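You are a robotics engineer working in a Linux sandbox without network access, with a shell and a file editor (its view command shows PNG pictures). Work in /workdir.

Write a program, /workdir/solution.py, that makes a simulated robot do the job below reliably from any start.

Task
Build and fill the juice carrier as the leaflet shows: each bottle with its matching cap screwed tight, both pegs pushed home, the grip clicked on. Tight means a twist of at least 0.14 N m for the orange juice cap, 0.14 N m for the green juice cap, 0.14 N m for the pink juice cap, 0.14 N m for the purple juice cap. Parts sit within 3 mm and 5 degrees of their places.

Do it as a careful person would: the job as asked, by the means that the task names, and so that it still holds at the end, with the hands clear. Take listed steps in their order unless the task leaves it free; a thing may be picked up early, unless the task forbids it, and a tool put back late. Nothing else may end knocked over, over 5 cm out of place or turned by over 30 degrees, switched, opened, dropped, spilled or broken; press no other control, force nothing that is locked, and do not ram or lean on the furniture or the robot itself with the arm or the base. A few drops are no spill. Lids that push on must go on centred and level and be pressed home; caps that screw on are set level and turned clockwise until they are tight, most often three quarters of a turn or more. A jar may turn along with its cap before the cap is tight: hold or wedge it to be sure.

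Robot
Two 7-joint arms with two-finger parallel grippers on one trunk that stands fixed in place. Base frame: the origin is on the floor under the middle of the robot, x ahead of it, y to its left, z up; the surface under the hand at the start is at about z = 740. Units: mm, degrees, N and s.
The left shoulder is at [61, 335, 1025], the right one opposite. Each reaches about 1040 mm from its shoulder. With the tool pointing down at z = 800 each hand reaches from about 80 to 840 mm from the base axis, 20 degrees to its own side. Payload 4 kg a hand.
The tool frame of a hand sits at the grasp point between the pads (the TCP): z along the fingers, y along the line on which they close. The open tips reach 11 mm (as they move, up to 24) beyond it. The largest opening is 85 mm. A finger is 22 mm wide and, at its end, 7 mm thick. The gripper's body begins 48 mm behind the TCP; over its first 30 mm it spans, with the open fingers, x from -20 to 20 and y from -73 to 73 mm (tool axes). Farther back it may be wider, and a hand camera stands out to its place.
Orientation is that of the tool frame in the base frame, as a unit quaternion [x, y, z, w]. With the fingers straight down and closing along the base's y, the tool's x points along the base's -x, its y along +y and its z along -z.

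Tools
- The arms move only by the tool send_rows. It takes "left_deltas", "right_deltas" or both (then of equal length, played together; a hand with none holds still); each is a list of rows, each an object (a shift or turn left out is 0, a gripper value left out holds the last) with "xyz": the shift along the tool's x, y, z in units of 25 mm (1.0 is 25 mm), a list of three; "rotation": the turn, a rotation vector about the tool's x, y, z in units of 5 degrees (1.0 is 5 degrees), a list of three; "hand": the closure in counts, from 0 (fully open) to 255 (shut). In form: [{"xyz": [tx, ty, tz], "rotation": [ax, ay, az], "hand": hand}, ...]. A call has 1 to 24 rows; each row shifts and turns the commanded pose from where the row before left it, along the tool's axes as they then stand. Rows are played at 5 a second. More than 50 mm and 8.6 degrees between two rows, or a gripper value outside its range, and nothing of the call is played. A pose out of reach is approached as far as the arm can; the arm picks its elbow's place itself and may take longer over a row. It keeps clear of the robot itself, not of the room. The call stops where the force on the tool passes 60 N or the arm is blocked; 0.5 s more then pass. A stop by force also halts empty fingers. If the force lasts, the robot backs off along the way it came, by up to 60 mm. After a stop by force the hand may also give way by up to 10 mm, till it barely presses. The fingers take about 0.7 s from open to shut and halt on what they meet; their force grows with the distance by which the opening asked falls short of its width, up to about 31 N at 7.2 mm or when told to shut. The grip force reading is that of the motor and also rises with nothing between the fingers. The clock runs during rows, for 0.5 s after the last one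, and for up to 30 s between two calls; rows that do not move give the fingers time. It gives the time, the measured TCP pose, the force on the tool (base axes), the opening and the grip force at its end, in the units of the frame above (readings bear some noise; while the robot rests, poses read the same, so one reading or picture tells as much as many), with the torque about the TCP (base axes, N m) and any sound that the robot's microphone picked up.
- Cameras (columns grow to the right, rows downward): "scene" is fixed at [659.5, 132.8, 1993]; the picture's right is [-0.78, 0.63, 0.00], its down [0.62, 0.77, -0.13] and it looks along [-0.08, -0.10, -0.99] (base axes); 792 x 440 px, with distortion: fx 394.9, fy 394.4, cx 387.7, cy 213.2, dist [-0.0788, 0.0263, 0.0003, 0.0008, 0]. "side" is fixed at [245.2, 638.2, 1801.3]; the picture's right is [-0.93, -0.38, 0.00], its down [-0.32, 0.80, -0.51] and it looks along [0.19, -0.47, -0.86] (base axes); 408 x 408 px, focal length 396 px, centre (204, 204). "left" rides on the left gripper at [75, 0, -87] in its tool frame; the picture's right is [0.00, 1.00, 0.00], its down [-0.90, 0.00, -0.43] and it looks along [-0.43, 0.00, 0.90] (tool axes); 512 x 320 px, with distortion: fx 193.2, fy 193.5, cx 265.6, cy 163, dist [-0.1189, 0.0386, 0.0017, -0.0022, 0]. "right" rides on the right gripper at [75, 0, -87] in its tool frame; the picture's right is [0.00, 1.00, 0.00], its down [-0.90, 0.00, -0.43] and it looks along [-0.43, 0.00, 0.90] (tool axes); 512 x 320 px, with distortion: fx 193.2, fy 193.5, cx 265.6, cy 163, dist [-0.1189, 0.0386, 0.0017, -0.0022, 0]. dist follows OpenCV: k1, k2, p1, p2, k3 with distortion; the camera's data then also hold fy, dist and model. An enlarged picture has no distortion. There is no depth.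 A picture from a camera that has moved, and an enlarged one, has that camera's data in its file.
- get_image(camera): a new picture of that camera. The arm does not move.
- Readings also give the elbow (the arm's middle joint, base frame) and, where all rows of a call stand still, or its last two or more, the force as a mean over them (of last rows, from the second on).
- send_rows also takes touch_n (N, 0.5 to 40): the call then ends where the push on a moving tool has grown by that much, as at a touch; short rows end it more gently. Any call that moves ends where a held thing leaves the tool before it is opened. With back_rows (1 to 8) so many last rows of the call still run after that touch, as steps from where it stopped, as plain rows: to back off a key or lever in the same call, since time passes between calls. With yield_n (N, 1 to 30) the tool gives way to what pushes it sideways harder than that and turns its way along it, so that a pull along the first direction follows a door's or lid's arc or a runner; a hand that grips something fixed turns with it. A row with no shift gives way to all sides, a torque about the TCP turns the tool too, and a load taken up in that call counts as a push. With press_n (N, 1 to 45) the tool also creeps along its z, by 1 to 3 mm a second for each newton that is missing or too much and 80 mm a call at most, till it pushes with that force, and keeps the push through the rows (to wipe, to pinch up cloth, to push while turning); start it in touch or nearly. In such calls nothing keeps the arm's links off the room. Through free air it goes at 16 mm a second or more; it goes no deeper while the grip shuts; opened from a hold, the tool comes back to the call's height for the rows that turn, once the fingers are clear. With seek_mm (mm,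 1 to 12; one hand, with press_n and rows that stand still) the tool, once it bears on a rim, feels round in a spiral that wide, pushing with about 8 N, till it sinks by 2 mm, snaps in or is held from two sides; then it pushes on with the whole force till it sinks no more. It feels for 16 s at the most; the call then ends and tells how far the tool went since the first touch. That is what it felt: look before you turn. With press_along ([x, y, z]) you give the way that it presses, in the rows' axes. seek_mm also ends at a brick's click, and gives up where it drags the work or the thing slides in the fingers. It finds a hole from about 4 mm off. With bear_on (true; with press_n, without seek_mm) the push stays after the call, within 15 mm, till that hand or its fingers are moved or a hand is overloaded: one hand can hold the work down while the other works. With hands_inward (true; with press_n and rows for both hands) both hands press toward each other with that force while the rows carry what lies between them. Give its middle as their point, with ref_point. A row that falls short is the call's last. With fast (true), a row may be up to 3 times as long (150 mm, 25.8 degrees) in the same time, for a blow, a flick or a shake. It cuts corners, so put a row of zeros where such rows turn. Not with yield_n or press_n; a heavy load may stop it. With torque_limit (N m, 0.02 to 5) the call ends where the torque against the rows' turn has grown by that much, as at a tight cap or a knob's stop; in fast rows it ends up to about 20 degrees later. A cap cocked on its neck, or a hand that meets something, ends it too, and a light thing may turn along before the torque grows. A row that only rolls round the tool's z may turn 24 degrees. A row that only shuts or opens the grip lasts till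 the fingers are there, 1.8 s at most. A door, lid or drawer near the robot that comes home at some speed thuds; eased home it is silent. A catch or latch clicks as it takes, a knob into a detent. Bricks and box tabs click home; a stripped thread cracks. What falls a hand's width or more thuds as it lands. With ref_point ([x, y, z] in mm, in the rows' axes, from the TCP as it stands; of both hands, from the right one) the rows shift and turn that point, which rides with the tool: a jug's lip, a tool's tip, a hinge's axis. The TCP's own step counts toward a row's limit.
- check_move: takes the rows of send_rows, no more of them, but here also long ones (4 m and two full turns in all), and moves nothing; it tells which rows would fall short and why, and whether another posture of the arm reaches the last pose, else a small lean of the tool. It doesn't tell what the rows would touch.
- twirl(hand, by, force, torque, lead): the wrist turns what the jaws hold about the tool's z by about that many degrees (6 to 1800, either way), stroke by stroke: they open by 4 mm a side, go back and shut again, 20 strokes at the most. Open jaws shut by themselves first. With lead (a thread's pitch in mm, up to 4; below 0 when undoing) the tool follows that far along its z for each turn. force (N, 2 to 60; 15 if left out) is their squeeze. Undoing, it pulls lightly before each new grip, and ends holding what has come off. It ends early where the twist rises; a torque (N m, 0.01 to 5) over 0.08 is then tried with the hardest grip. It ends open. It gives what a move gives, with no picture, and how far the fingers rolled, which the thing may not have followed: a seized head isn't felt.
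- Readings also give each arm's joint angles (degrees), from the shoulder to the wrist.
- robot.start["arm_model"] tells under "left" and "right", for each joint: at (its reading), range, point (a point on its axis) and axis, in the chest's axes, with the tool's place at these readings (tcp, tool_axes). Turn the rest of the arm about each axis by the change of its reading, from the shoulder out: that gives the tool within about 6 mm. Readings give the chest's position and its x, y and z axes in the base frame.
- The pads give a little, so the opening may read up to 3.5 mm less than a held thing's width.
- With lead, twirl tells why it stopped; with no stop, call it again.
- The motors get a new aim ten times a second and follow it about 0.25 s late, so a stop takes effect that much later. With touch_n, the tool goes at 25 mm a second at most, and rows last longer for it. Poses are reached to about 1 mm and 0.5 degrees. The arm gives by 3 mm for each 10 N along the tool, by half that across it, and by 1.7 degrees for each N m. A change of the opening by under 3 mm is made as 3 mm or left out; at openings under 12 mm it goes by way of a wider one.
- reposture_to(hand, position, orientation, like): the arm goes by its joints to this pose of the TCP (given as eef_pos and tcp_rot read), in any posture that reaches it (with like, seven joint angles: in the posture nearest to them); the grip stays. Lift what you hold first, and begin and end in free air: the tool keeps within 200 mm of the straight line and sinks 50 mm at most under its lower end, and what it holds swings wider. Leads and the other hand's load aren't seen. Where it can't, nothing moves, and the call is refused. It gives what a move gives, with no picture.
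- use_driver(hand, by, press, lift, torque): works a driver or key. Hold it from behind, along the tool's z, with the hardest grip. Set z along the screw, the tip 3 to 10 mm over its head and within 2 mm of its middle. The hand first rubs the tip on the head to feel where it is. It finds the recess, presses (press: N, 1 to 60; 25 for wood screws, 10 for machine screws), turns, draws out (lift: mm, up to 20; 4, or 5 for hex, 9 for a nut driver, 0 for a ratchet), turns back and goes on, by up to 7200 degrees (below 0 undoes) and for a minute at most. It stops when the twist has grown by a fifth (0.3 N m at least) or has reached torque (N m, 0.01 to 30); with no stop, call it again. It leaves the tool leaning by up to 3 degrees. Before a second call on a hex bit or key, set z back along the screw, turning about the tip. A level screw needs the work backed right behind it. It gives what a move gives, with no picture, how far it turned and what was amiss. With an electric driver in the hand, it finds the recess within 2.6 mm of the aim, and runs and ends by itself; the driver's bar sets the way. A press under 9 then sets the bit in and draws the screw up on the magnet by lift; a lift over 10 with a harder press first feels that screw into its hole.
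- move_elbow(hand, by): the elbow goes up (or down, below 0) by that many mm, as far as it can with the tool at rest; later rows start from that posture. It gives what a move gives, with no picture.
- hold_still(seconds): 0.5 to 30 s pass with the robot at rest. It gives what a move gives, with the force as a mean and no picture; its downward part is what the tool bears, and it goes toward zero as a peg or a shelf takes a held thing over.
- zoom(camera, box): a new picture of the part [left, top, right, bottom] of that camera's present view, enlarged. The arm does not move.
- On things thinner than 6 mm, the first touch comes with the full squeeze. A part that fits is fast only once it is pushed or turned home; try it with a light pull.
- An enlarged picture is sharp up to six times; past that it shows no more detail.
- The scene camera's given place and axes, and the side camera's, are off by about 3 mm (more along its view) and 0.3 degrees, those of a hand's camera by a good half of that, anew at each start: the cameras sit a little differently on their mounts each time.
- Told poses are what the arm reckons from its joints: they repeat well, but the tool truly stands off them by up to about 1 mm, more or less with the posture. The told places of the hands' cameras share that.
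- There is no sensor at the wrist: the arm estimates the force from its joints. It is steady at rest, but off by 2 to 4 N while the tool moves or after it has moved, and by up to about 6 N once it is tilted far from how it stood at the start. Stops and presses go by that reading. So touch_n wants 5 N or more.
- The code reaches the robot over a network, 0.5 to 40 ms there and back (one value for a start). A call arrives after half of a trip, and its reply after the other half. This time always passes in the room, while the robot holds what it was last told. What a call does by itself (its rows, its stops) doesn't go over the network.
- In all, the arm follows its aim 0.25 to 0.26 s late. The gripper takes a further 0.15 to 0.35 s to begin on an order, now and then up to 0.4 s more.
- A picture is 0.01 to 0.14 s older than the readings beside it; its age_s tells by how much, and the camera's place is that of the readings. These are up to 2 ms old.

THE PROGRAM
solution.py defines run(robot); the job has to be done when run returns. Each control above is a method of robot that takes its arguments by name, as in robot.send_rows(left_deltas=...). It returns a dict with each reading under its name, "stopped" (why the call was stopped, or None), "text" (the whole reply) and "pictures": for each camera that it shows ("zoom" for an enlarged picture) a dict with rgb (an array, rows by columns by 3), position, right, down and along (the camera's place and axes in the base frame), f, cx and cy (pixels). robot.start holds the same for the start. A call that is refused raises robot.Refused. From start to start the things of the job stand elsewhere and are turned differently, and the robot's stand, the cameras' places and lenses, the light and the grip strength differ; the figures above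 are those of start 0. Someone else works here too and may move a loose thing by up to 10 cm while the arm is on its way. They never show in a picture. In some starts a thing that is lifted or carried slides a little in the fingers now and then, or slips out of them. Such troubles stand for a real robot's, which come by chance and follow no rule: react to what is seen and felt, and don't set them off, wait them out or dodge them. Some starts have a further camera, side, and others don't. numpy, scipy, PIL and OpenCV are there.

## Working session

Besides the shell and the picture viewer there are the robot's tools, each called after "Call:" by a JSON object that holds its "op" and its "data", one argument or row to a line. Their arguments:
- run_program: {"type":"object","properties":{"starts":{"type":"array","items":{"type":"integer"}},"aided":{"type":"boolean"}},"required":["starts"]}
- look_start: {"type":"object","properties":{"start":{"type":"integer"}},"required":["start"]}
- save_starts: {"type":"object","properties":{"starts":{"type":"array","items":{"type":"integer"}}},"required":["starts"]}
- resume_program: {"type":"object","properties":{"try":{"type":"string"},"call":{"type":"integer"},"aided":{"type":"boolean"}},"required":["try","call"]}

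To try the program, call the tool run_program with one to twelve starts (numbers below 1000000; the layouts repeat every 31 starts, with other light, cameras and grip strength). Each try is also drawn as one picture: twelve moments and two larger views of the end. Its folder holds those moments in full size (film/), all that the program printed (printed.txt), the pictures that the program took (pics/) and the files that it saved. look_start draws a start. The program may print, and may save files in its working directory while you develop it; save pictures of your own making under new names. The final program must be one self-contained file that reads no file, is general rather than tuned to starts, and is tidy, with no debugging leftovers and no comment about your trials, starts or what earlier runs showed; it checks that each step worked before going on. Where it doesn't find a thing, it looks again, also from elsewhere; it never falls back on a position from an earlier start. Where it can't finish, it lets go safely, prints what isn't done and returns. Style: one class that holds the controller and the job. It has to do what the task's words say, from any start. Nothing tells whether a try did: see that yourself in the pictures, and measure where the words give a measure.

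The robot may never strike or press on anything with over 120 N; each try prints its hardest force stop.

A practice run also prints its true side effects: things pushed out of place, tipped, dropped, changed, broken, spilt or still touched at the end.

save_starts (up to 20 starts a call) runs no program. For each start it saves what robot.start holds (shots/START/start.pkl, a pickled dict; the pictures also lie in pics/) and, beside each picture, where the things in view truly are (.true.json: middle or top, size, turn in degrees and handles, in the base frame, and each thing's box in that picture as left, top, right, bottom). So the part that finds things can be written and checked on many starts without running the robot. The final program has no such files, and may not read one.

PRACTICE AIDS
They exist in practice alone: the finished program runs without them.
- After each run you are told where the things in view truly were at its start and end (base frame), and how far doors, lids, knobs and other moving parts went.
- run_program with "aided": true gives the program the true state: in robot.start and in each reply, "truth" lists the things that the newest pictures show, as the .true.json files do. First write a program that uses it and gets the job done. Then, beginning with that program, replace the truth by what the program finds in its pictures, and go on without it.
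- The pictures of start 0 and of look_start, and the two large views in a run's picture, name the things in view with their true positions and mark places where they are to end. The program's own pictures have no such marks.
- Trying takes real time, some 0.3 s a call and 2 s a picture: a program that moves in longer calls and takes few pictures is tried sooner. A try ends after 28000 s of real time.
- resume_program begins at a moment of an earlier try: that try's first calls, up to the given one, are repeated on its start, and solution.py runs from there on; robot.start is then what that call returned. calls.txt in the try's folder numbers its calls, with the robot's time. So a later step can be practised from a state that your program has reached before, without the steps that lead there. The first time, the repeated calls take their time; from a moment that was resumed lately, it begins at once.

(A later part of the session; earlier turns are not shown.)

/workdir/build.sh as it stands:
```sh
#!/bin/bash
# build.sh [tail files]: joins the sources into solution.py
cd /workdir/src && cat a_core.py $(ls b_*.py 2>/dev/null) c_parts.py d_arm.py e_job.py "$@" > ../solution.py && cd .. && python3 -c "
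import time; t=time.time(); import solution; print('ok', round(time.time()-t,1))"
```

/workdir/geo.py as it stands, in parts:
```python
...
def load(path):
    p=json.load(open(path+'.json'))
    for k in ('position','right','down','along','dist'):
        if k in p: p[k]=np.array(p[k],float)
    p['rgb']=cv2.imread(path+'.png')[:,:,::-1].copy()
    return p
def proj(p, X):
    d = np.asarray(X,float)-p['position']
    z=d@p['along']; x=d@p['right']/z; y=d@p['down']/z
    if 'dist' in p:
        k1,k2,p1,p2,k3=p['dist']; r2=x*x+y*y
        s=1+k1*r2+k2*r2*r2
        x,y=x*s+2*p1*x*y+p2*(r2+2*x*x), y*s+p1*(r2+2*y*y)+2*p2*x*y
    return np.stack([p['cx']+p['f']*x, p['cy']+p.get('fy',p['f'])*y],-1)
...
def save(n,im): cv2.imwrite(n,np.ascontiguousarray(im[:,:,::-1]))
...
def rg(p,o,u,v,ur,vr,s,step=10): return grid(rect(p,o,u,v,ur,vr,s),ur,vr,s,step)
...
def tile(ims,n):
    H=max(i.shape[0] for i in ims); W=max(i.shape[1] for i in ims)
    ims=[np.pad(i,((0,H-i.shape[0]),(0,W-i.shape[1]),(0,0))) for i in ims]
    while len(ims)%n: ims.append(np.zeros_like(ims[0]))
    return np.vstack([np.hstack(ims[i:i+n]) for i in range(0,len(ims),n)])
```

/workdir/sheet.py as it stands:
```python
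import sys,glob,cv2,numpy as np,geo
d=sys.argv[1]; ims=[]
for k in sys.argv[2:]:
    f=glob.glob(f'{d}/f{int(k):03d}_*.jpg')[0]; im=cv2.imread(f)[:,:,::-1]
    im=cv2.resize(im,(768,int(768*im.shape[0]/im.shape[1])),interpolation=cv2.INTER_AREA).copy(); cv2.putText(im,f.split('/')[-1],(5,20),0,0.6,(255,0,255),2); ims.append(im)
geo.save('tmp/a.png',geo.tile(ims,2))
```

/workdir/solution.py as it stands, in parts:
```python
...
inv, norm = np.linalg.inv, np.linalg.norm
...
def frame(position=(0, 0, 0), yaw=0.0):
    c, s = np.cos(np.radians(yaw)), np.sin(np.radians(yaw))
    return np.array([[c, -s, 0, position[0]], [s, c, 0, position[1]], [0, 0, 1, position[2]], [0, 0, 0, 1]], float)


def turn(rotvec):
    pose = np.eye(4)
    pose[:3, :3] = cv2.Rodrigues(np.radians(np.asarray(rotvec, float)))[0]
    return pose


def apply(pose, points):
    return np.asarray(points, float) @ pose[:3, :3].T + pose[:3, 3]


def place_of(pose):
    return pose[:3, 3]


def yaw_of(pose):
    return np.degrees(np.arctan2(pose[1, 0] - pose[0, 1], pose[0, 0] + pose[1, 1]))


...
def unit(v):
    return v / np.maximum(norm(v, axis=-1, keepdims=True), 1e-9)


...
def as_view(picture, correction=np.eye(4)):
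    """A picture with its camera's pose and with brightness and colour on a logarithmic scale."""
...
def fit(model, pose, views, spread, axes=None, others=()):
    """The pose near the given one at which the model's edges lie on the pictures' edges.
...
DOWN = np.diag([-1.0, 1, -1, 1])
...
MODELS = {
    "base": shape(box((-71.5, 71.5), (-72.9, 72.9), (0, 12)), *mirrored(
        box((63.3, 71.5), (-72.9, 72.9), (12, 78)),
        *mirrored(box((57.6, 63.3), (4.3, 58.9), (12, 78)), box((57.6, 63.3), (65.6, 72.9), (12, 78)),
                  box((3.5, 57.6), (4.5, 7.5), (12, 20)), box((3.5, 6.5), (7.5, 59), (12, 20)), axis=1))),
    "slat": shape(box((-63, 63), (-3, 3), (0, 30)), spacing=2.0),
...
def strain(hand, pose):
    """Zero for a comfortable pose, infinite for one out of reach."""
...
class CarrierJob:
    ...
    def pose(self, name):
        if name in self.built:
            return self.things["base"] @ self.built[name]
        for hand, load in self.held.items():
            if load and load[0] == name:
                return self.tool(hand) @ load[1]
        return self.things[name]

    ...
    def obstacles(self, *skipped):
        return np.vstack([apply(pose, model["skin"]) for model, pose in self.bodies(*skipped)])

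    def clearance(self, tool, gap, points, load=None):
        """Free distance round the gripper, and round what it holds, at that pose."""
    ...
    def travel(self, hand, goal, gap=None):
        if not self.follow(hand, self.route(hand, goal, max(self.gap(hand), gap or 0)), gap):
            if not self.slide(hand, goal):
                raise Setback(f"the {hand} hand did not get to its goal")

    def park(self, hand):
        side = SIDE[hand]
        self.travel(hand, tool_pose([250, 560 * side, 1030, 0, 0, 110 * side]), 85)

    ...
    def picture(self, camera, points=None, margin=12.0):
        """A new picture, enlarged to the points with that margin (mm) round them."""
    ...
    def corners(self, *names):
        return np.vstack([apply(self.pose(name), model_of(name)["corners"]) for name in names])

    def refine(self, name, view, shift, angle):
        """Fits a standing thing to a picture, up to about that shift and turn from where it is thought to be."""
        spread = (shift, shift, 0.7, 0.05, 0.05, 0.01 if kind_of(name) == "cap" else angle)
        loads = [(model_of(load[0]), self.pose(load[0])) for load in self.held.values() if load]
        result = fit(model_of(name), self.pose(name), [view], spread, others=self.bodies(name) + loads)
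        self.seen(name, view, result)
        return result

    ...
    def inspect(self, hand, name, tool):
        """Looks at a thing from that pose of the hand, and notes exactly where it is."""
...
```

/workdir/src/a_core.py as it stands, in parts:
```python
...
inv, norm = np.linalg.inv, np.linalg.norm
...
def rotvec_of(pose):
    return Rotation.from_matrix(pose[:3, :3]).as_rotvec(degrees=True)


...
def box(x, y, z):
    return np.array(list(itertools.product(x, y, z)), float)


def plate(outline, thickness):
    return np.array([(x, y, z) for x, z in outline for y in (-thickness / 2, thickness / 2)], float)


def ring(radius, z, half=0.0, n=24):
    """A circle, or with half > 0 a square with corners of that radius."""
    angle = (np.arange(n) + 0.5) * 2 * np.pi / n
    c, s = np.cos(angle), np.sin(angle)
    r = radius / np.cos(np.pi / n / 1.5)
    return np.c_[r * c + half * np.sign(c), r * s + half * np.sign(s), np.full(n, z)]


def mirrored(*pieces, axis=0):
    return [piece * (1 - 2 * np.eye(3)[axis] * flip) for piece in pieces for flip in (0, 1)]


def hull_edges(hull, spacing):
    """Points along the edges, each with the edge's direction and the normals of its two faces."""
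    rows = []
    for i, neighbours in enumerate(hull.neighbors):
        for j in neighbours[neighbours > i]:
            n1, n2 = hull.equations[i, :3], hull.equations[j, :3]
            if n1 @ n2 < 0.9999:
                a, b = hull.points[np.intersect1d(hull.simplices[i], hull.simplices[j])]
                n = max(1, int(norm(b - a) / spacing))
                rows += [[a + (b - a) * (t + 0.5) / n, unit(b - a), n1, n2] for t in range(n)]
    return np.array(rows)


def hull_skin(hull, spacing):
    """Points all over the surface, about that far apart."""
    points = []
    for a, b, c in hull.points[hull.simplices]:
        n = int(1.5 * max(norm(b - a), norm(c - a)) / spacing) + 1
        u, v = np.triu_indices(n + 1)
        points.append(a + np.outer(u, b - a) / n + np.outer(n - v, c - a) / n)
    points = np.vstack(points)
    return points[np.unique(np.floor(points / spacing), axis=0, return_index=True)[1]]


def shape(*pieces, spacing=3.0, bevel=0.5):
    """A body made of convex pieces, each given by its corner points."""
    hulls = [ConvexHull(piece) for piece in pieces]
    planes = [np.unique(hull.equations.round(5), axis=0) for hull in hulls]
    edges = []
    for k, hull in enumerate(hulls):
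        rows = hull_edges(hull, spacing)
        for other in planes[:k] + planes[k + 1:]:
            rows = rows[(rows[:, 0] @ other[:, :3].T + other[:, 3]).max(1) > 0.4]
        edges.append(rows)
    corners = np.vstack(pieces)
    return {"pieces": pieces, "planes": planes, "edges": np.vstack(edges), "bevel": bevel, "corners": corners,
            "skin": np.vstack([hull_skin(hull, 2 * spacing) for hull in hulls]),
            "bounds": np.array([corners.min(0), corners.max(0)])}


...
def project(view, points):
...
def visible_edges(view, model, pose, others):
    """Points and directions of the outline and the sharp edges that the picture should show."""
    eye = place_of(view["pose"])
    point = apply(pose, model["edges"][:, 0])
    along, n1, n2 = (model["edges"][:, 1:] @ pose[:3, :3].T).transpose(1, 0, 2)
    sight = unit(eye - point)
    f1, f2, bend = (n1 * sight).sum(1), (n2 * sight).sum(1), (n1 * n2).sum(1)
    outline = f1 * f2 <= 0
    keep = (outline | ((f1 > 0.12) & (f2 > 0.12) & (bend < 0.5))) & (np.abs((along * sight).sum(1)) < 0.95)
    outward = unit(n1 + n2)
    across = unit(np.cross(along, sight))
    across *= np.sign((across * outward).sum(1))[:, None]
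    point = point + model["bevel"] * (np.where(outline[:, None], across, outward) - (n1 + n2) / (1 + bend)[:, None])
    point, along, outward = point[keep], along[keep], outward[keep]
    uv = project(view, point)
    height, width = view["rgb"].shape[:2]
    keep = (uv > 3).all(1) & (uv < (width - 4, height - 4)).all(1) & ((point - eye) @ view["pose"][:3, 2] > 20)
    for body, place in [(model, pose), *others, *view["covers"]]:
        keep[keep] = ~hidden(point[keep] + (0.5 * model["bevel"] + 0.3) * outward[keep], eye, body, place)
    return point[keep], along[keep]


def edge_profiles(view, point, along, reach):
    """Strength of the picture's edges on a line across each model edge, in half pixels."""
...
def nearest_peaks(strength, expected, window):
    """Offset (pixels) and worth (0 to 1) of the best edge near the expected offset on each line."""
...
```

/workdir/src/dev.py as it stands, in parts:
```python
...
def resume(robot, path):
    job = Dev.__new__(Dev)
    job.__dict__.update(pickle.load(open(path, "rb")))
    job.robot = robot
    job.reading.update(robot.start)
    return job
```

View /workdir/tmp/a.png

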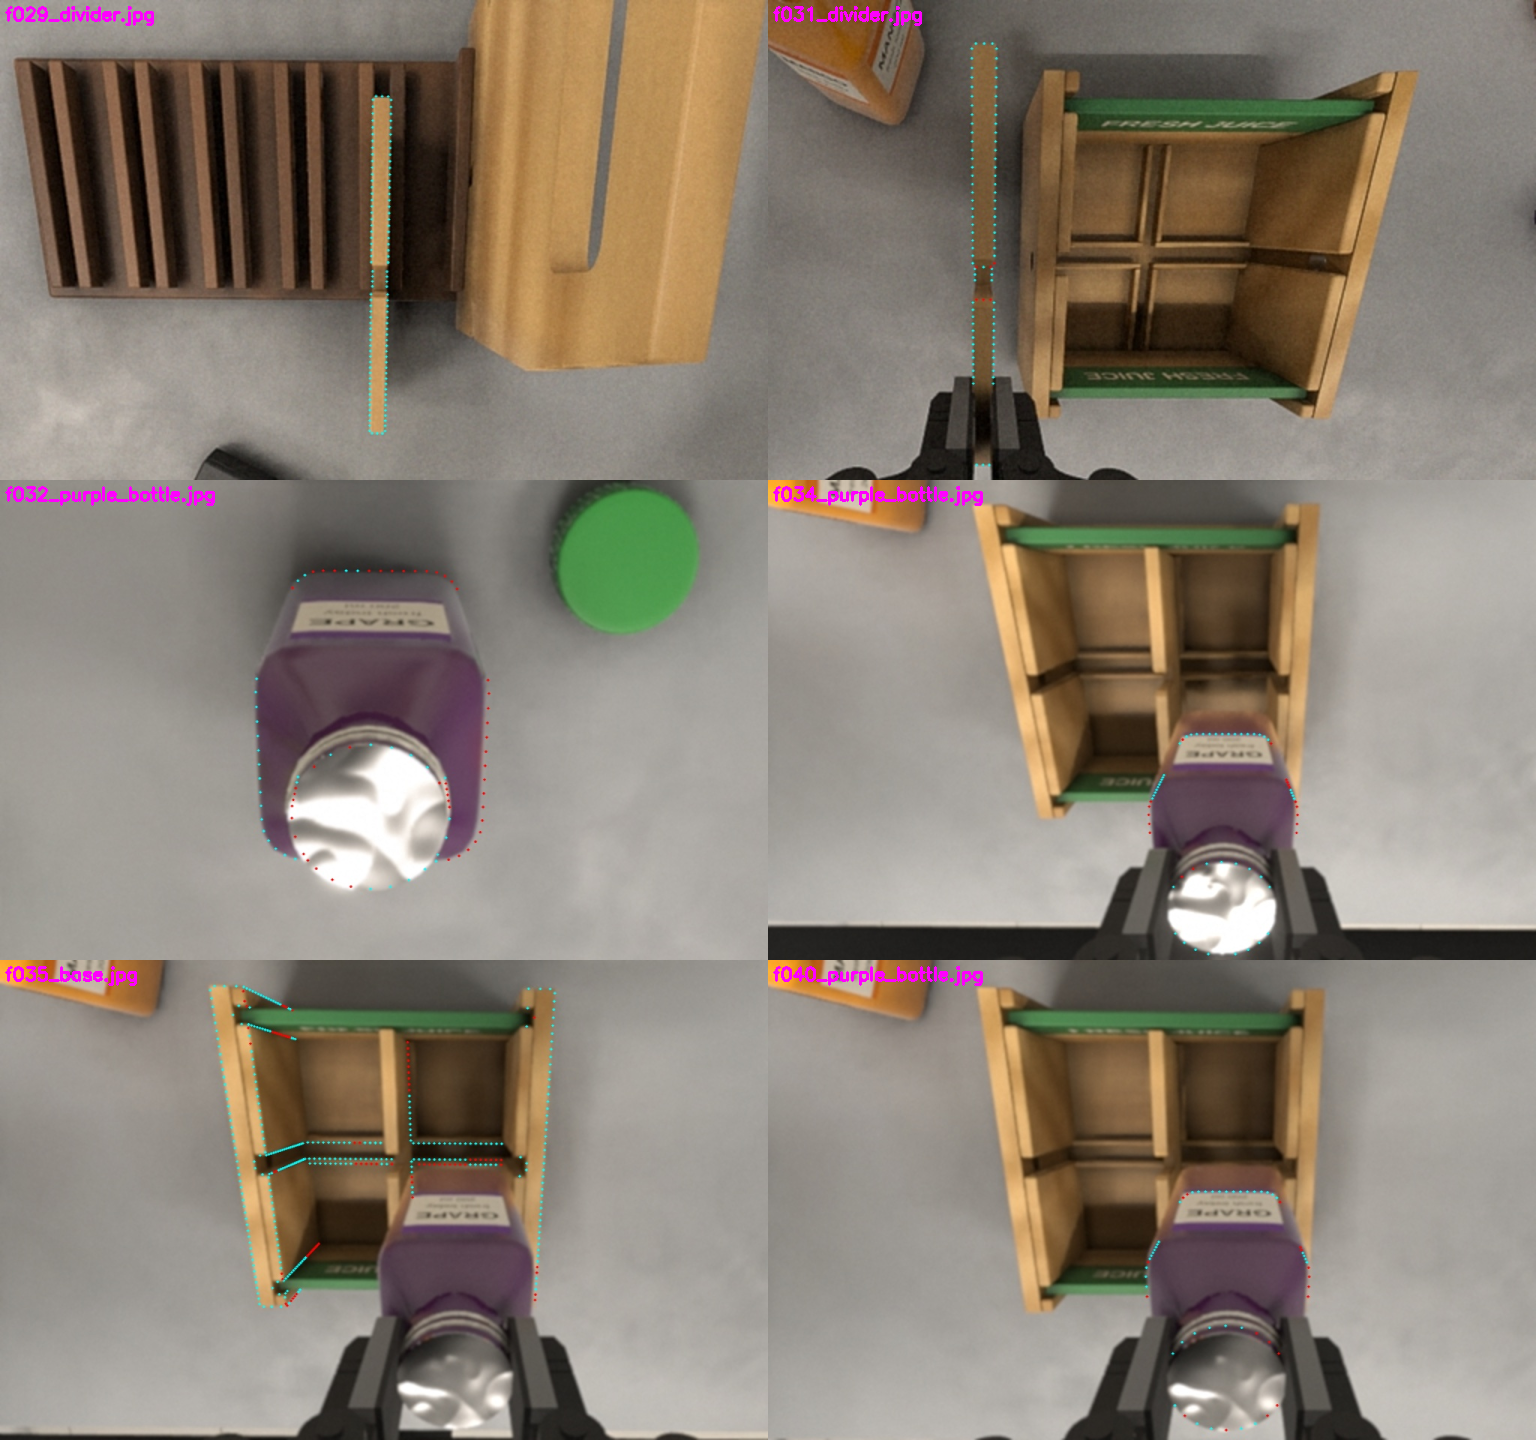

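```bash
cd /workdir && cat > t5.py <<'EOF'
import geo,pickle,numpy as np,cv2
from solution import *
ims=[]
for n in ('bot','bot2'):
    p=geo.load('runs/006_start0/'+n)
    # find which bottle is in view
    for c,yaw in (((690,-120),160),((533,94),-21),((693,60),-17),((769,-467),80)):
        uv=geo.proj(p,[*c,800])
        if 100<uv[0]<400 and 60<uv[1]<260: break
    r=fit(MODELS['bottle'],frame((*c,740),yaw),[as_view(p)],(3,3,2,.3,.3,2))
    print(n,c,r['support'],place_of(r['pose']),yaw_of(r['pose']))
    P=r['pose']; eye=apply(inv(P),p['position'])
    k=max(range(4),key=lambda k: apply(frame(yaw=-90*k),eye)[0]); F=P@frame(yaw=90*k)
    ims.append(geo.rg(p,apply(F,(24,0,0)),F[:3,1],-Z,(-35,35),(-125,5),5,5))
    d=unit((p['position']-place_of(P))*(1,1,0))
    ims.append(geo.rg(p,place_of(P),np.cross(Z,d),-Z,(-35,35),(-125,5),5,5))
geo.save('tmp/a.png',geo.tile(ims,4))
EOF
python3 t5.py
```

```text
bot (690, -120) 0.746268656716418 [ 694.81411454 -119.59556241  741.17805762] 160.03325176925298
bot2 (769, -467) 0.0 [ 769. -467.  740.] 80.0
```

View /workdir/tmp/a.png

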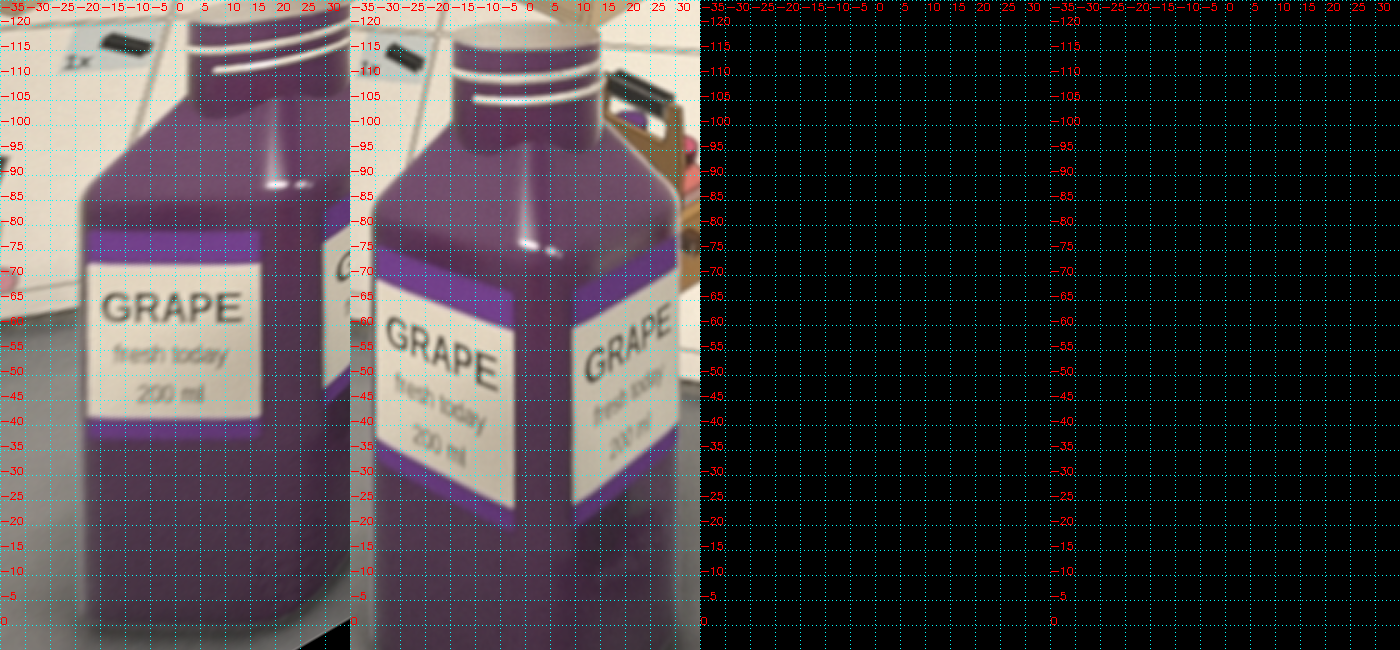

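```bash
cd /workdir && grep -n "g0" runs/006_start0/solution.py; cd src; cat > x.py <<'EOF'
def run(robot):
    j = resume(robot, "/workdir/runs/013_start0/state_86.pkl")
    j.things["grip"] = frame((650, 125, 740), 100)
    def shot(hand, name, z, dist, yaw, el, margin=8):
        c = place_of(j.pose(name)) + z * Z
        tool = frame(c, yaw) @ turn(-(el - 18) * Y) @ DOWN
        d = frame(yaw=yaw)[:3, :3] @ (np.sin(np.radians(el)), 0, -np.cos(np.radians(el)))
        tool[:3, 3] = c - d * dist - tool[:3, :3] @ (75, 0, -87)
        print(name, yaw, el, strain(hand, tool), j.clearance(tool, 85, j.obstacles()))
        if strain(hand, tool) == np.inf or j.clearance(tool, 85, j.obstacles()) < 8: return
        j.travel(hand, tool, 85)
        view = j.picture(hand, j.corners(name), margin)
        j.refine(name, view, 3, 3)
    for yaw, el in ((90, 20), (180, 30), (225, 60), (45, 60), (135, 60)):
        shot("left", "orange bottle", 60, 260, yaw, el)
    for yaw, el in ((0, 20), (90, 45), (180, 50), (250, 45), (20, 60)):
        shot("left", "grip", 10, 270, yaw, el, 30)
    for yaw, el in ((0, 20), (90, 60), (180, 60), (270, 60)):
        shot("left", "peg 2", 8, 220, yaw, el)
    for yaw, el in ((0, 70), (30, 60), (-25, 80)):
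        shot("left", "handle", 100, 330, yaw, el)
    j.park("left")
    for yaw, el in ((-90, 20), (0, 60), (-180, 60)):
        shot("right", "orange cap", 8, 220, yaw, el)
EOF
../build.sh dev.py x.py
```

```text
80:    view(e,'left','g0',[645,145,748],260,-50,0,50,0)
ok 0.7
```

Call:
{"op": "resume_program", "data": {
  "try": "013_start0",
  "call": 86
}}

```text
start 0: the program ran to its end; ended at 239 s after 30 calls; force stops 0; side effects: none; picture: runs/015_start0/film.png
truly, at the start (base frame, mm): carrier base middle [422.0, -170.0, 779.0], turned -35.0 degrees; plain slat middle [633.0, 298.0, 767.0], turned -101.0 degrees; green slat middle [598.0, 304.0, 767.0], turned -101.0 degrees; plain slat middle [702.0, 284.0, 767.0], turned -101.0 degrees; green slat middle [667.0, 291.0, 767.0], turned -101.0 degrees; cross divider middle [736.0, 278.0, 782.0], turned -101.0 degrees; handle board middle [775.0, 270.0, 844.0], turned -101.0 degrees; locking peg middle [556.0, 567.0, 748.0], turned 132.0 degrees; locking peg middle [511.0, 270.0, 748.0], turned -5.0 degrees; mango juice bottle middle [533.0, 94.0, 799.0], turned -21.0 degrees; lime juice bottle middle [693.0, 60.0, 799.0], turned -17.0 degrees; guava juice bottle middle [769.0, -467.0, 799.0], turned 80.0 degrees; grape juice bottle middle [690.0, -120.0, 799.0], turned 160.0 degrees; orange juice cap middle [571.0, -277.0, 747.0], turned -49.0 degrees; green juice cap middle [694.0, -192.0, 747.0], turned 100.0 degrees; pink juice cap middle [697.0, -333.0, 747.0], turned 83.0 degrees
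truly, at the end (base frame, mm): carrier base middle [435.0, -61.0, 779.0], turned 90.0 degrees; plain slat middle [373.0, -61.0, 767.0], turned -90.0 degrees; green slat middle [373.0, -62.0, 797.0], turned -90.0 degrees; plain slat middle [498.0, -61.0, 767.0], turned -90.0 degrees; green slat middle [497.0, -60.0, 797.0], turned -90.0 degrees; cross divider middle [737.0, 277.0, 782.0], turned -101.0 degrees; handle board middle [776.0, 269.0, 844.0], turned -101.0 degrees; locking peg middle [556.0, 567.0, 748.0], turned 132.0 degrees; locking peg middle [511.0, 270.0, 748.0], turned -5.0 degrees; mango juice bottle middle [533.0, 94.0, 799.0], turned -21.0 degrees; lime juice bottle middle [693.0, 60.0, 799.0], turned -17.0 degrees; guava juice bottle middle [769.0, -467.0, 799.0], turned 80.0 degrees; grape juice bottle middle [690.0, -120.0, 799.0], turned 160.0 degrees; orange juice cap middle [571.0, -277.0, 747.0], turned -49.0 degrees; green juice cap middle [694.0, -192.0, 747.0], turned 100.0 degrees; pink juice cap middle [697.0, -333.0, 747.0], turned 83.0 degrees
orange bottle 90 20 0.0 30
  f028 orange bottle: sup 0.54/122 at [533.4  93.6 739.7] yaw -20.2 d [ 0.5 -0.2 -0.3] [0.  0.  0.8]
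orange bottle 180 30 0.0 30
  f029 orange bottle: sup 0.53/139 at [532.9  93.7 739.8] yaw -19.5 d [-0.  -0.3 -0.2] [0.  0.  1.5]
orange bottle 225 60 0.8466538367427296 30
  f030 orange bottle: sup 0.68/136 at [531.3  91.1 740. ] yaw -20.1 d [-0.5 -3.4  0. ] [-0.  -0.   0.9]
orange bottle 45 60 0.0 30
  f031 orange bottle: sup 0.65/136 at [535.   95.8 739.8] yaw -21.2 d [ 1.2  2.4 -0.2] [-0.  -0.  -0.2]
orange bottle 135 60 inf 30
grip 0 20 1.3061224489795917 30
  f032 grip: sup 0.16/139 at [649.  125.1 740. ] yaw 100.1 d [ 0.3  1.  -0. ] [-0.   0.   0.1]
grip 90 45 inf 28.14901445392558
grip 180 50 inf 18.54683640213832
grip 250 45 0.08744016639216139 10.773156091399038
  f033 grip: sup 0.27/159 at [658.1 124.5 739.9] yaw 101.9 d [-1.9 -7.9 -0.1] [ 0.  -0.   1.9]
grip 20 60 0.32653061224489793 17.40031733349758
  f034 grip: sup 0.00/0 at [650. 125. 740.] yaw 100.0 d [0. 0. 0.] [0. 0. 0.]
peg 2 0 20 1.3061224489795917 30
  f035 peg 2: sup 0.57/102 at [520.8 268.7 739.8] yaw -5.8 d [-0.4 -0.5 -0.2] [ 0.   0.  -0.8]
peg 2 90 60 0.0 -5.880388028363484
peg 2 180 60 inf -5.046811638476925
peg 2 270 60 0.7346938775510203 30
  f036 peg 2: sup 0.73/98 at [520.8 269.4 740. ] yaw -4.1 d [-0.4  0.3 -0. ] [0.  0.  0.9]
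handle 0 70 1.3528855039747703 30
  f037 handle: sup 0.57/278 at [777.6 269.2 751.6] yaw -102.8 d [ 0.7  2.5 -0.4] [-0.   0.  -1.8]
handle 30 60 0.08163265306122448 30
  f038 handle: sup 0.61/390 at [777.6 269.5 752.4] yaw -101.9 d [0.4 2.4 0.4] [-0.   0.  -0.9]
handle -25 80 inf 30
orange cap -90 20 0.0 30
  f039 orange cap: sup 0.81/77 at [ 571.3 -277.5  740.1] yaw -49.0 d [ 0.6 -0.1  0.1] [-0. -0.  0.]
orange cap 0 60 inf 30
orange cap -180 60 inf 30
```

```bash
cd /workdir && python3 sheet.py runs/015_start0 29 30 32 33 35 36 37 38
```

```text
(no output)
```

View /workdir/tmp/a.png

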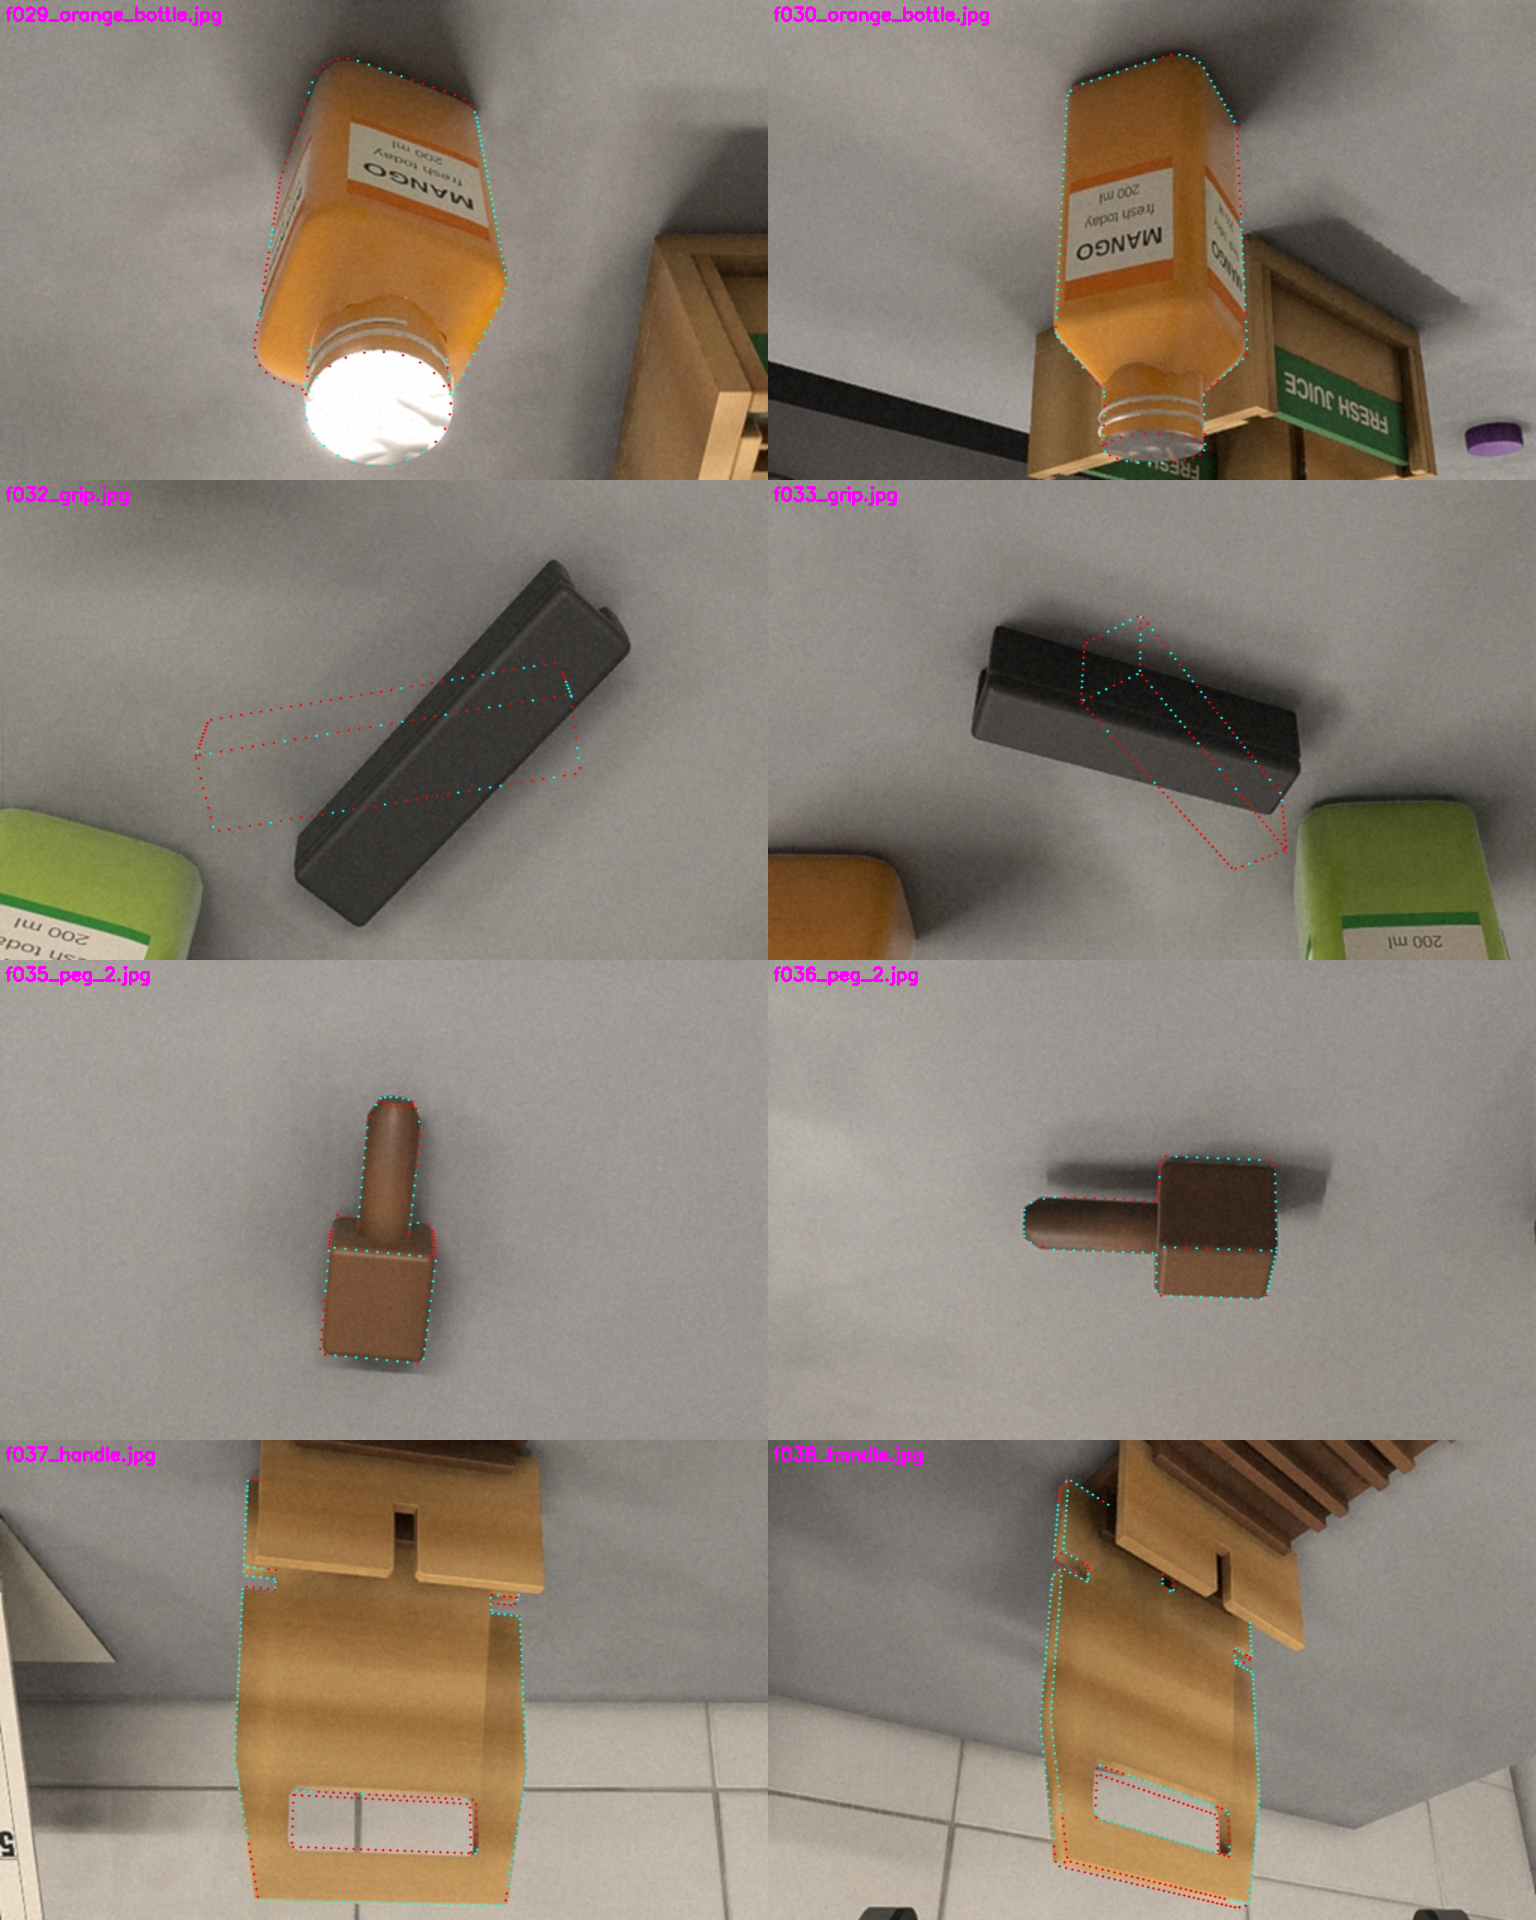

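```bash
cd /workdir && python3 - <<'EOF'
s=open('src/a_core.py').read()
a=s.index("def hull_edges("); b=s.index("def hull_skin(")
s=s[:a]+'''def edge_rows(a, b, n1, n2, spacing):
    """Points along an edge, each with the edge's direction and the normals of its two faces."""
    n = max(1, int(norm(b - a) / spacing))
    return [[a + (b - a) * (t + 0.5) / n, unit(b - a), n1, n2] for t in range(n)]


def hull_edges(hull, spacing):
    rows = []
    for i, neighbours in enumerate(hull.neighbors):
        for j in neighbours[neighbours > i]:
            n1, n2 = hull.equations[i, :3], hull.equations[j, :3]
            if n1 @ n2 < 0.9999:
                rows += edge_rows(*hull.points[np.intersect1d(hull.simplices[i], hull.simplices[j])], n1, n2, spacing)
    return np.array(rows)


'''+s[b:]
s=s.replace('''def shape(*pieces, spacing=3.0, bevel=0.5):
    """A body made of convex pieces, each given by its corner points."""''','''def shape(*pieces, labels=(), spacing=3.0, bevel=0.5):
    """A body made of convex pieces, each given by its corner points, with labels given by their four corners."""''')
s=s.replace('''    corners = np.vstack(pieces)
    return {"pieces"''','''    for label in labels:
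        normal = unit(np.cross(label[1] - label[0], label[2] - label[1]))
        edges += [edge_rows(label[k - 1], label[k], normal, normal, spacing) for k in range(4)]
    corners = np.vstack(pieces)
    return {"pieces"''')
s=s.replace('''    keep = (outline | ((f1 > 0.12) & (f2 > 0.12) & (bend < 0.5))) & (np.abs((along * sight).sum(1)) < 0.95)''',
'''    keep = outline | ((f1 > 0.12) & (f2 > 0.12) & ((bend < 0.5) | (bend > 0.9999)))
    keep &= np.abs((along * sight).sum(1)) < 0.98''')
open('src/a_core.py','w').write(s)
EOF
./build.sh dev.py x.py
cat > dv.py <<'EOF'
import solution as S, pickle, glob, cv2, geo
from solution import *
def loadf(d,k):
    r=pickle.load(open(f'{d}/f{k:03d}.pkl','rb')); v=r['view']
    v['tones']=as_view(v)['tones']; return r
def overlay(view,model,pose,others=(),scale=1.5):
    im=cv2.resize(view['rgb'],None,fx=scale,fy=scale,interpolation=cv2.INTER_CUBIC).copy()
    p,a=visible_edges(view,model,pose,others)
    for q in project(view,p): cv2.circle(im,tuple(int(round(t*16)) for t in (q+0.5)*scale-0.5),14,(0,255,255),-1,cv2.LINE_AA,4)
    return im
def quality(model,pose,views,others=(),sig=1.0):
    q=[]
    for v in views:
        p,a=visible_edges(v,model,pose,others)
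        if len(p)<3: continue
        uv,n,st=edge_profiles(v,p,a,6); off,w=nearest_peaks(st,np.zeros(len(p)),1.5)
        q.append(w*np.exp(-0.5*(off/sig)**2))
    return np.concatenate(q).mean()
def tune(build,params,pose,views,others=(),steps=(1.0,0.5,0.25),spread=(1,1,.3,.05,.05,1)):
    S.hull_skin=lambda h,s: h.points
    for st in steps:
        pose=fit(build(**params),pose,views,spread,others=others)['pose']
        best=quality(build(**params),pose,views,others,1+2*st)
        for k in params:
            for d in (st,-st):
                while True:
                    t={**params,k:params[k]+d}; q=quality(build(**t),pose,views,others,1+2*st)
                    if q>best+1e-5: best,params=q,t
                    else: break
        print(round(best,3),{k:round(v,2) for k,v in params.items()},place_of(pose).round(1),round(yaw_of(pose),1))
    return params,pose
EOF
cat > t6.py <<'EOF'
from dv import *
d='runs/015_start0'; ims=[]
def bottle(w=23.5,r=9.5,z0=85,z1=100,n=14.5,top=118,lw=17.3,l0=41.5,l1=72):
    lab=[apply(frame(yaw=y),[(w+.2,-lw,l0),(w+.2,lw,l0),(w+.2,lw,l1),(w+.2,-lw,l1)]) for y in (0,90,180,270)]
    return shape(np.vstack([ring(r,0,w-r),ring(r,z0,w-r),ring(n,z1)]),np.vstack([ring(n,z1),ring(n,top)]),labels=lab)
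import inspect
dflt=lambda f:{k:v.default for k,v in inspect.signature(f).parameters.items()}
V=[loadf(d,k)['view'] for k in (28,29,30,31)]
p,pose=tune(bottle,dflt(bottle),frame((533.2,93.7,740),-20.7),V)
ims+=[overlay(v,bottle(**p),pose) for v in V[:2]]
def grip(l=35,w=8,h=20,g=4.2,c=15): return shape(box((-l,l),(-w,w),(c,h)),*mirrored(box((-l,l),(g,w),(0,c)),axis=1),spacing=2,bevel=1.0)
V=[loadf(d,k)['view'] for k in (32,33)]
pose=fit(grip(),frame((652,138,740),138),V,(5,5,.3,.05,.05,5))['pose']
p,pose=tune(grip,dflt(grip),pose,V)
ims+=[overlay(v,grip(**p),pose) for v in V[:2]]
def peg(l=8.75,w=8,h=16,r=4,t0=25.5,t1=29.25,r1=2.7,b=0.8): return shape(box((-l,l),(-w,w),(0,h)),np.vstack([ring(r,-l,n=16),ring(r,-t0,n=16),ring(r1,-t1,n=16)])[:,::-1]+h/2*Z,spacing=1.5,bevel=b)
V=[loadf(d,k)['view'] for k in (35,36)]
p,pose=tune(peg,dflt(peg),frame((520.8,269,740),-5),V,steps=(.4,.2,.1))
ims+=[overlay(v,peg(**p),pose) for v in V[:2]]
def handle(w=63,t=4,n0=43.5,n1=52.5,nd=49,s=128,tw=51,h0=140,h1=164.5,hw=40,top=185):
    e=lambda z: w+(tw-w)*(z-s)/(top-s)
    return shape(*mirrored(box((3.5,w),(-t,t),(0,30)),plate([(hw,h0),(e(h0),h0),(e(h1),h1),(hw,h1)],2*t)),box((-w,w),(-t,t),(30,n0)),box((-nd,nd),(-t,t),(n0,n1)),
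      plate([(-w,n1),(w,n1),(w,s),(e(h0),h0),(-e(h0),h0),(-w,s)],2*t),plate([(-e(h1),h1),(e(h1),h1),(tw,top),(-tw,top)],2*t))
R=[loadf(d,k) for k in (37,38)]; V=[r['view'] for r in R]; oth=[(MODELS['divider'],R[0]['state']['things']['divider'])]
p,pose=tune(handle,dflt(handle),frame((776.5,269.3,752),-101.5),V,oth,spread=(1,1,.3,1,.05,1))
print(rotvec_of(inv(frame(yaw=-101.5))@pose))
ims+=[overlay(v,handle(**p),pose,oth) for v in V[:2]]
geo.save('tmp/a.png',geo.tile(ims[1:],2)[:,:])
EOF
time python3 t6.py
```

```text
ok 1.4
0.737 {'w': 23.5, 'r': 9.5, 'z0': 85, 'z1': 101.0, 'n': 14.5, 'top': 118, 'lw': 17.3, 'l0': 42.5, 'l1': 73.0} [533.   93.3 740.2] -21.1
0.709 {'w': 23.5, 'r': 9.5, 'z0': 84.5, 'z1': 101.0, 'n': 15.0, 'top': 117.5, 'lw': 16.8, 'l0': 42.5, 'l1': 73.0} [533.   93.2 740.3] -21.2
0.673 {'w': 23.5, 'r': 9.0, 'z0': 84.0, 'z1': 100.25, 'n': 15.0, 'top': 117.5, 'lw': 16.8, 'l0': 42.5, 'l1': 73.0} [533.   93.3 740.3] -21.0
0.578 {'l': 35, 'w': 8, 'h': 20, 'g': 3.2, 'c': 15} [647.  138.7 740.1] 139.2
0.552 {'l': 35, 'w': 8, 'h': 20, 'g': 3.7, 'c': 14.5} [647.  138.7 740.1] 139.2
0.528 {'l': 35, 'w': 8, 'h': 20, 'g': 3.45, 'c': 14.25} [647.  138.7 740.1] 139.2
0.688 {'l': 8.75, 'w': 7.6, 'h': 16, 'r': 4, 't0': 25.5, 't1': 29.25, 'r1': 2.7, 'b': 1.2} [520.8 269.  739.9] -5.0
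0.714 {'l': 8.75, 'w': 7.8, 'h': 15.8, 'r': 3.8, 't0': 26.9, 't1': 29.45, 'r1': 2.1, 'b': 1.2} [520.8 269.  740.1] -5.1
0.75 {'l': 8.75, 'w': 7.8, 'h': 15.7, 'r': 3.9, 't0': 27.0, 't1': 29.55, 'r1': 2.1, 'b': 1.1} [520.8 268.8 740.1] -5.3
0.697 {'w': 63, 't': 3.0, 'n0': 43.5, 'n1': 52.5, 'nd': 50.0, 's': 130.0, 'tw': 52.0, 'h0': 139.0, 'h1': 164.5, 'hw': 39.0, 'top': 185} [777.  269.2 751.8] -102.1
0.666 {'w': 62.5, 't': 3.0, 'n0': 44.0, 'n1': 52.5, 'nd': 49.0, 's': 127.5, 'tw': 52.0, 'h0': 139.0, 'h1': 165.0, 'hw': 39.5, 'top': 185} [776.7 269.2 751.6] -101.4
0.641 {'w': 62.5, 't': 3.25, 'n0': 43.5, 'n1': 53.25, 'nd': 48.75, 's': 127.5, 'tw': 51.75, 'h0': 138.75, 'h1': 165.25, 'hw': 39.5, 'top': 185} [776.2 269.  751.6] -101.0
[-0.13202605  0.01663504  0.49204305]
real	0m8.199s
user	0m8.263s
sys	0m0.181s
```

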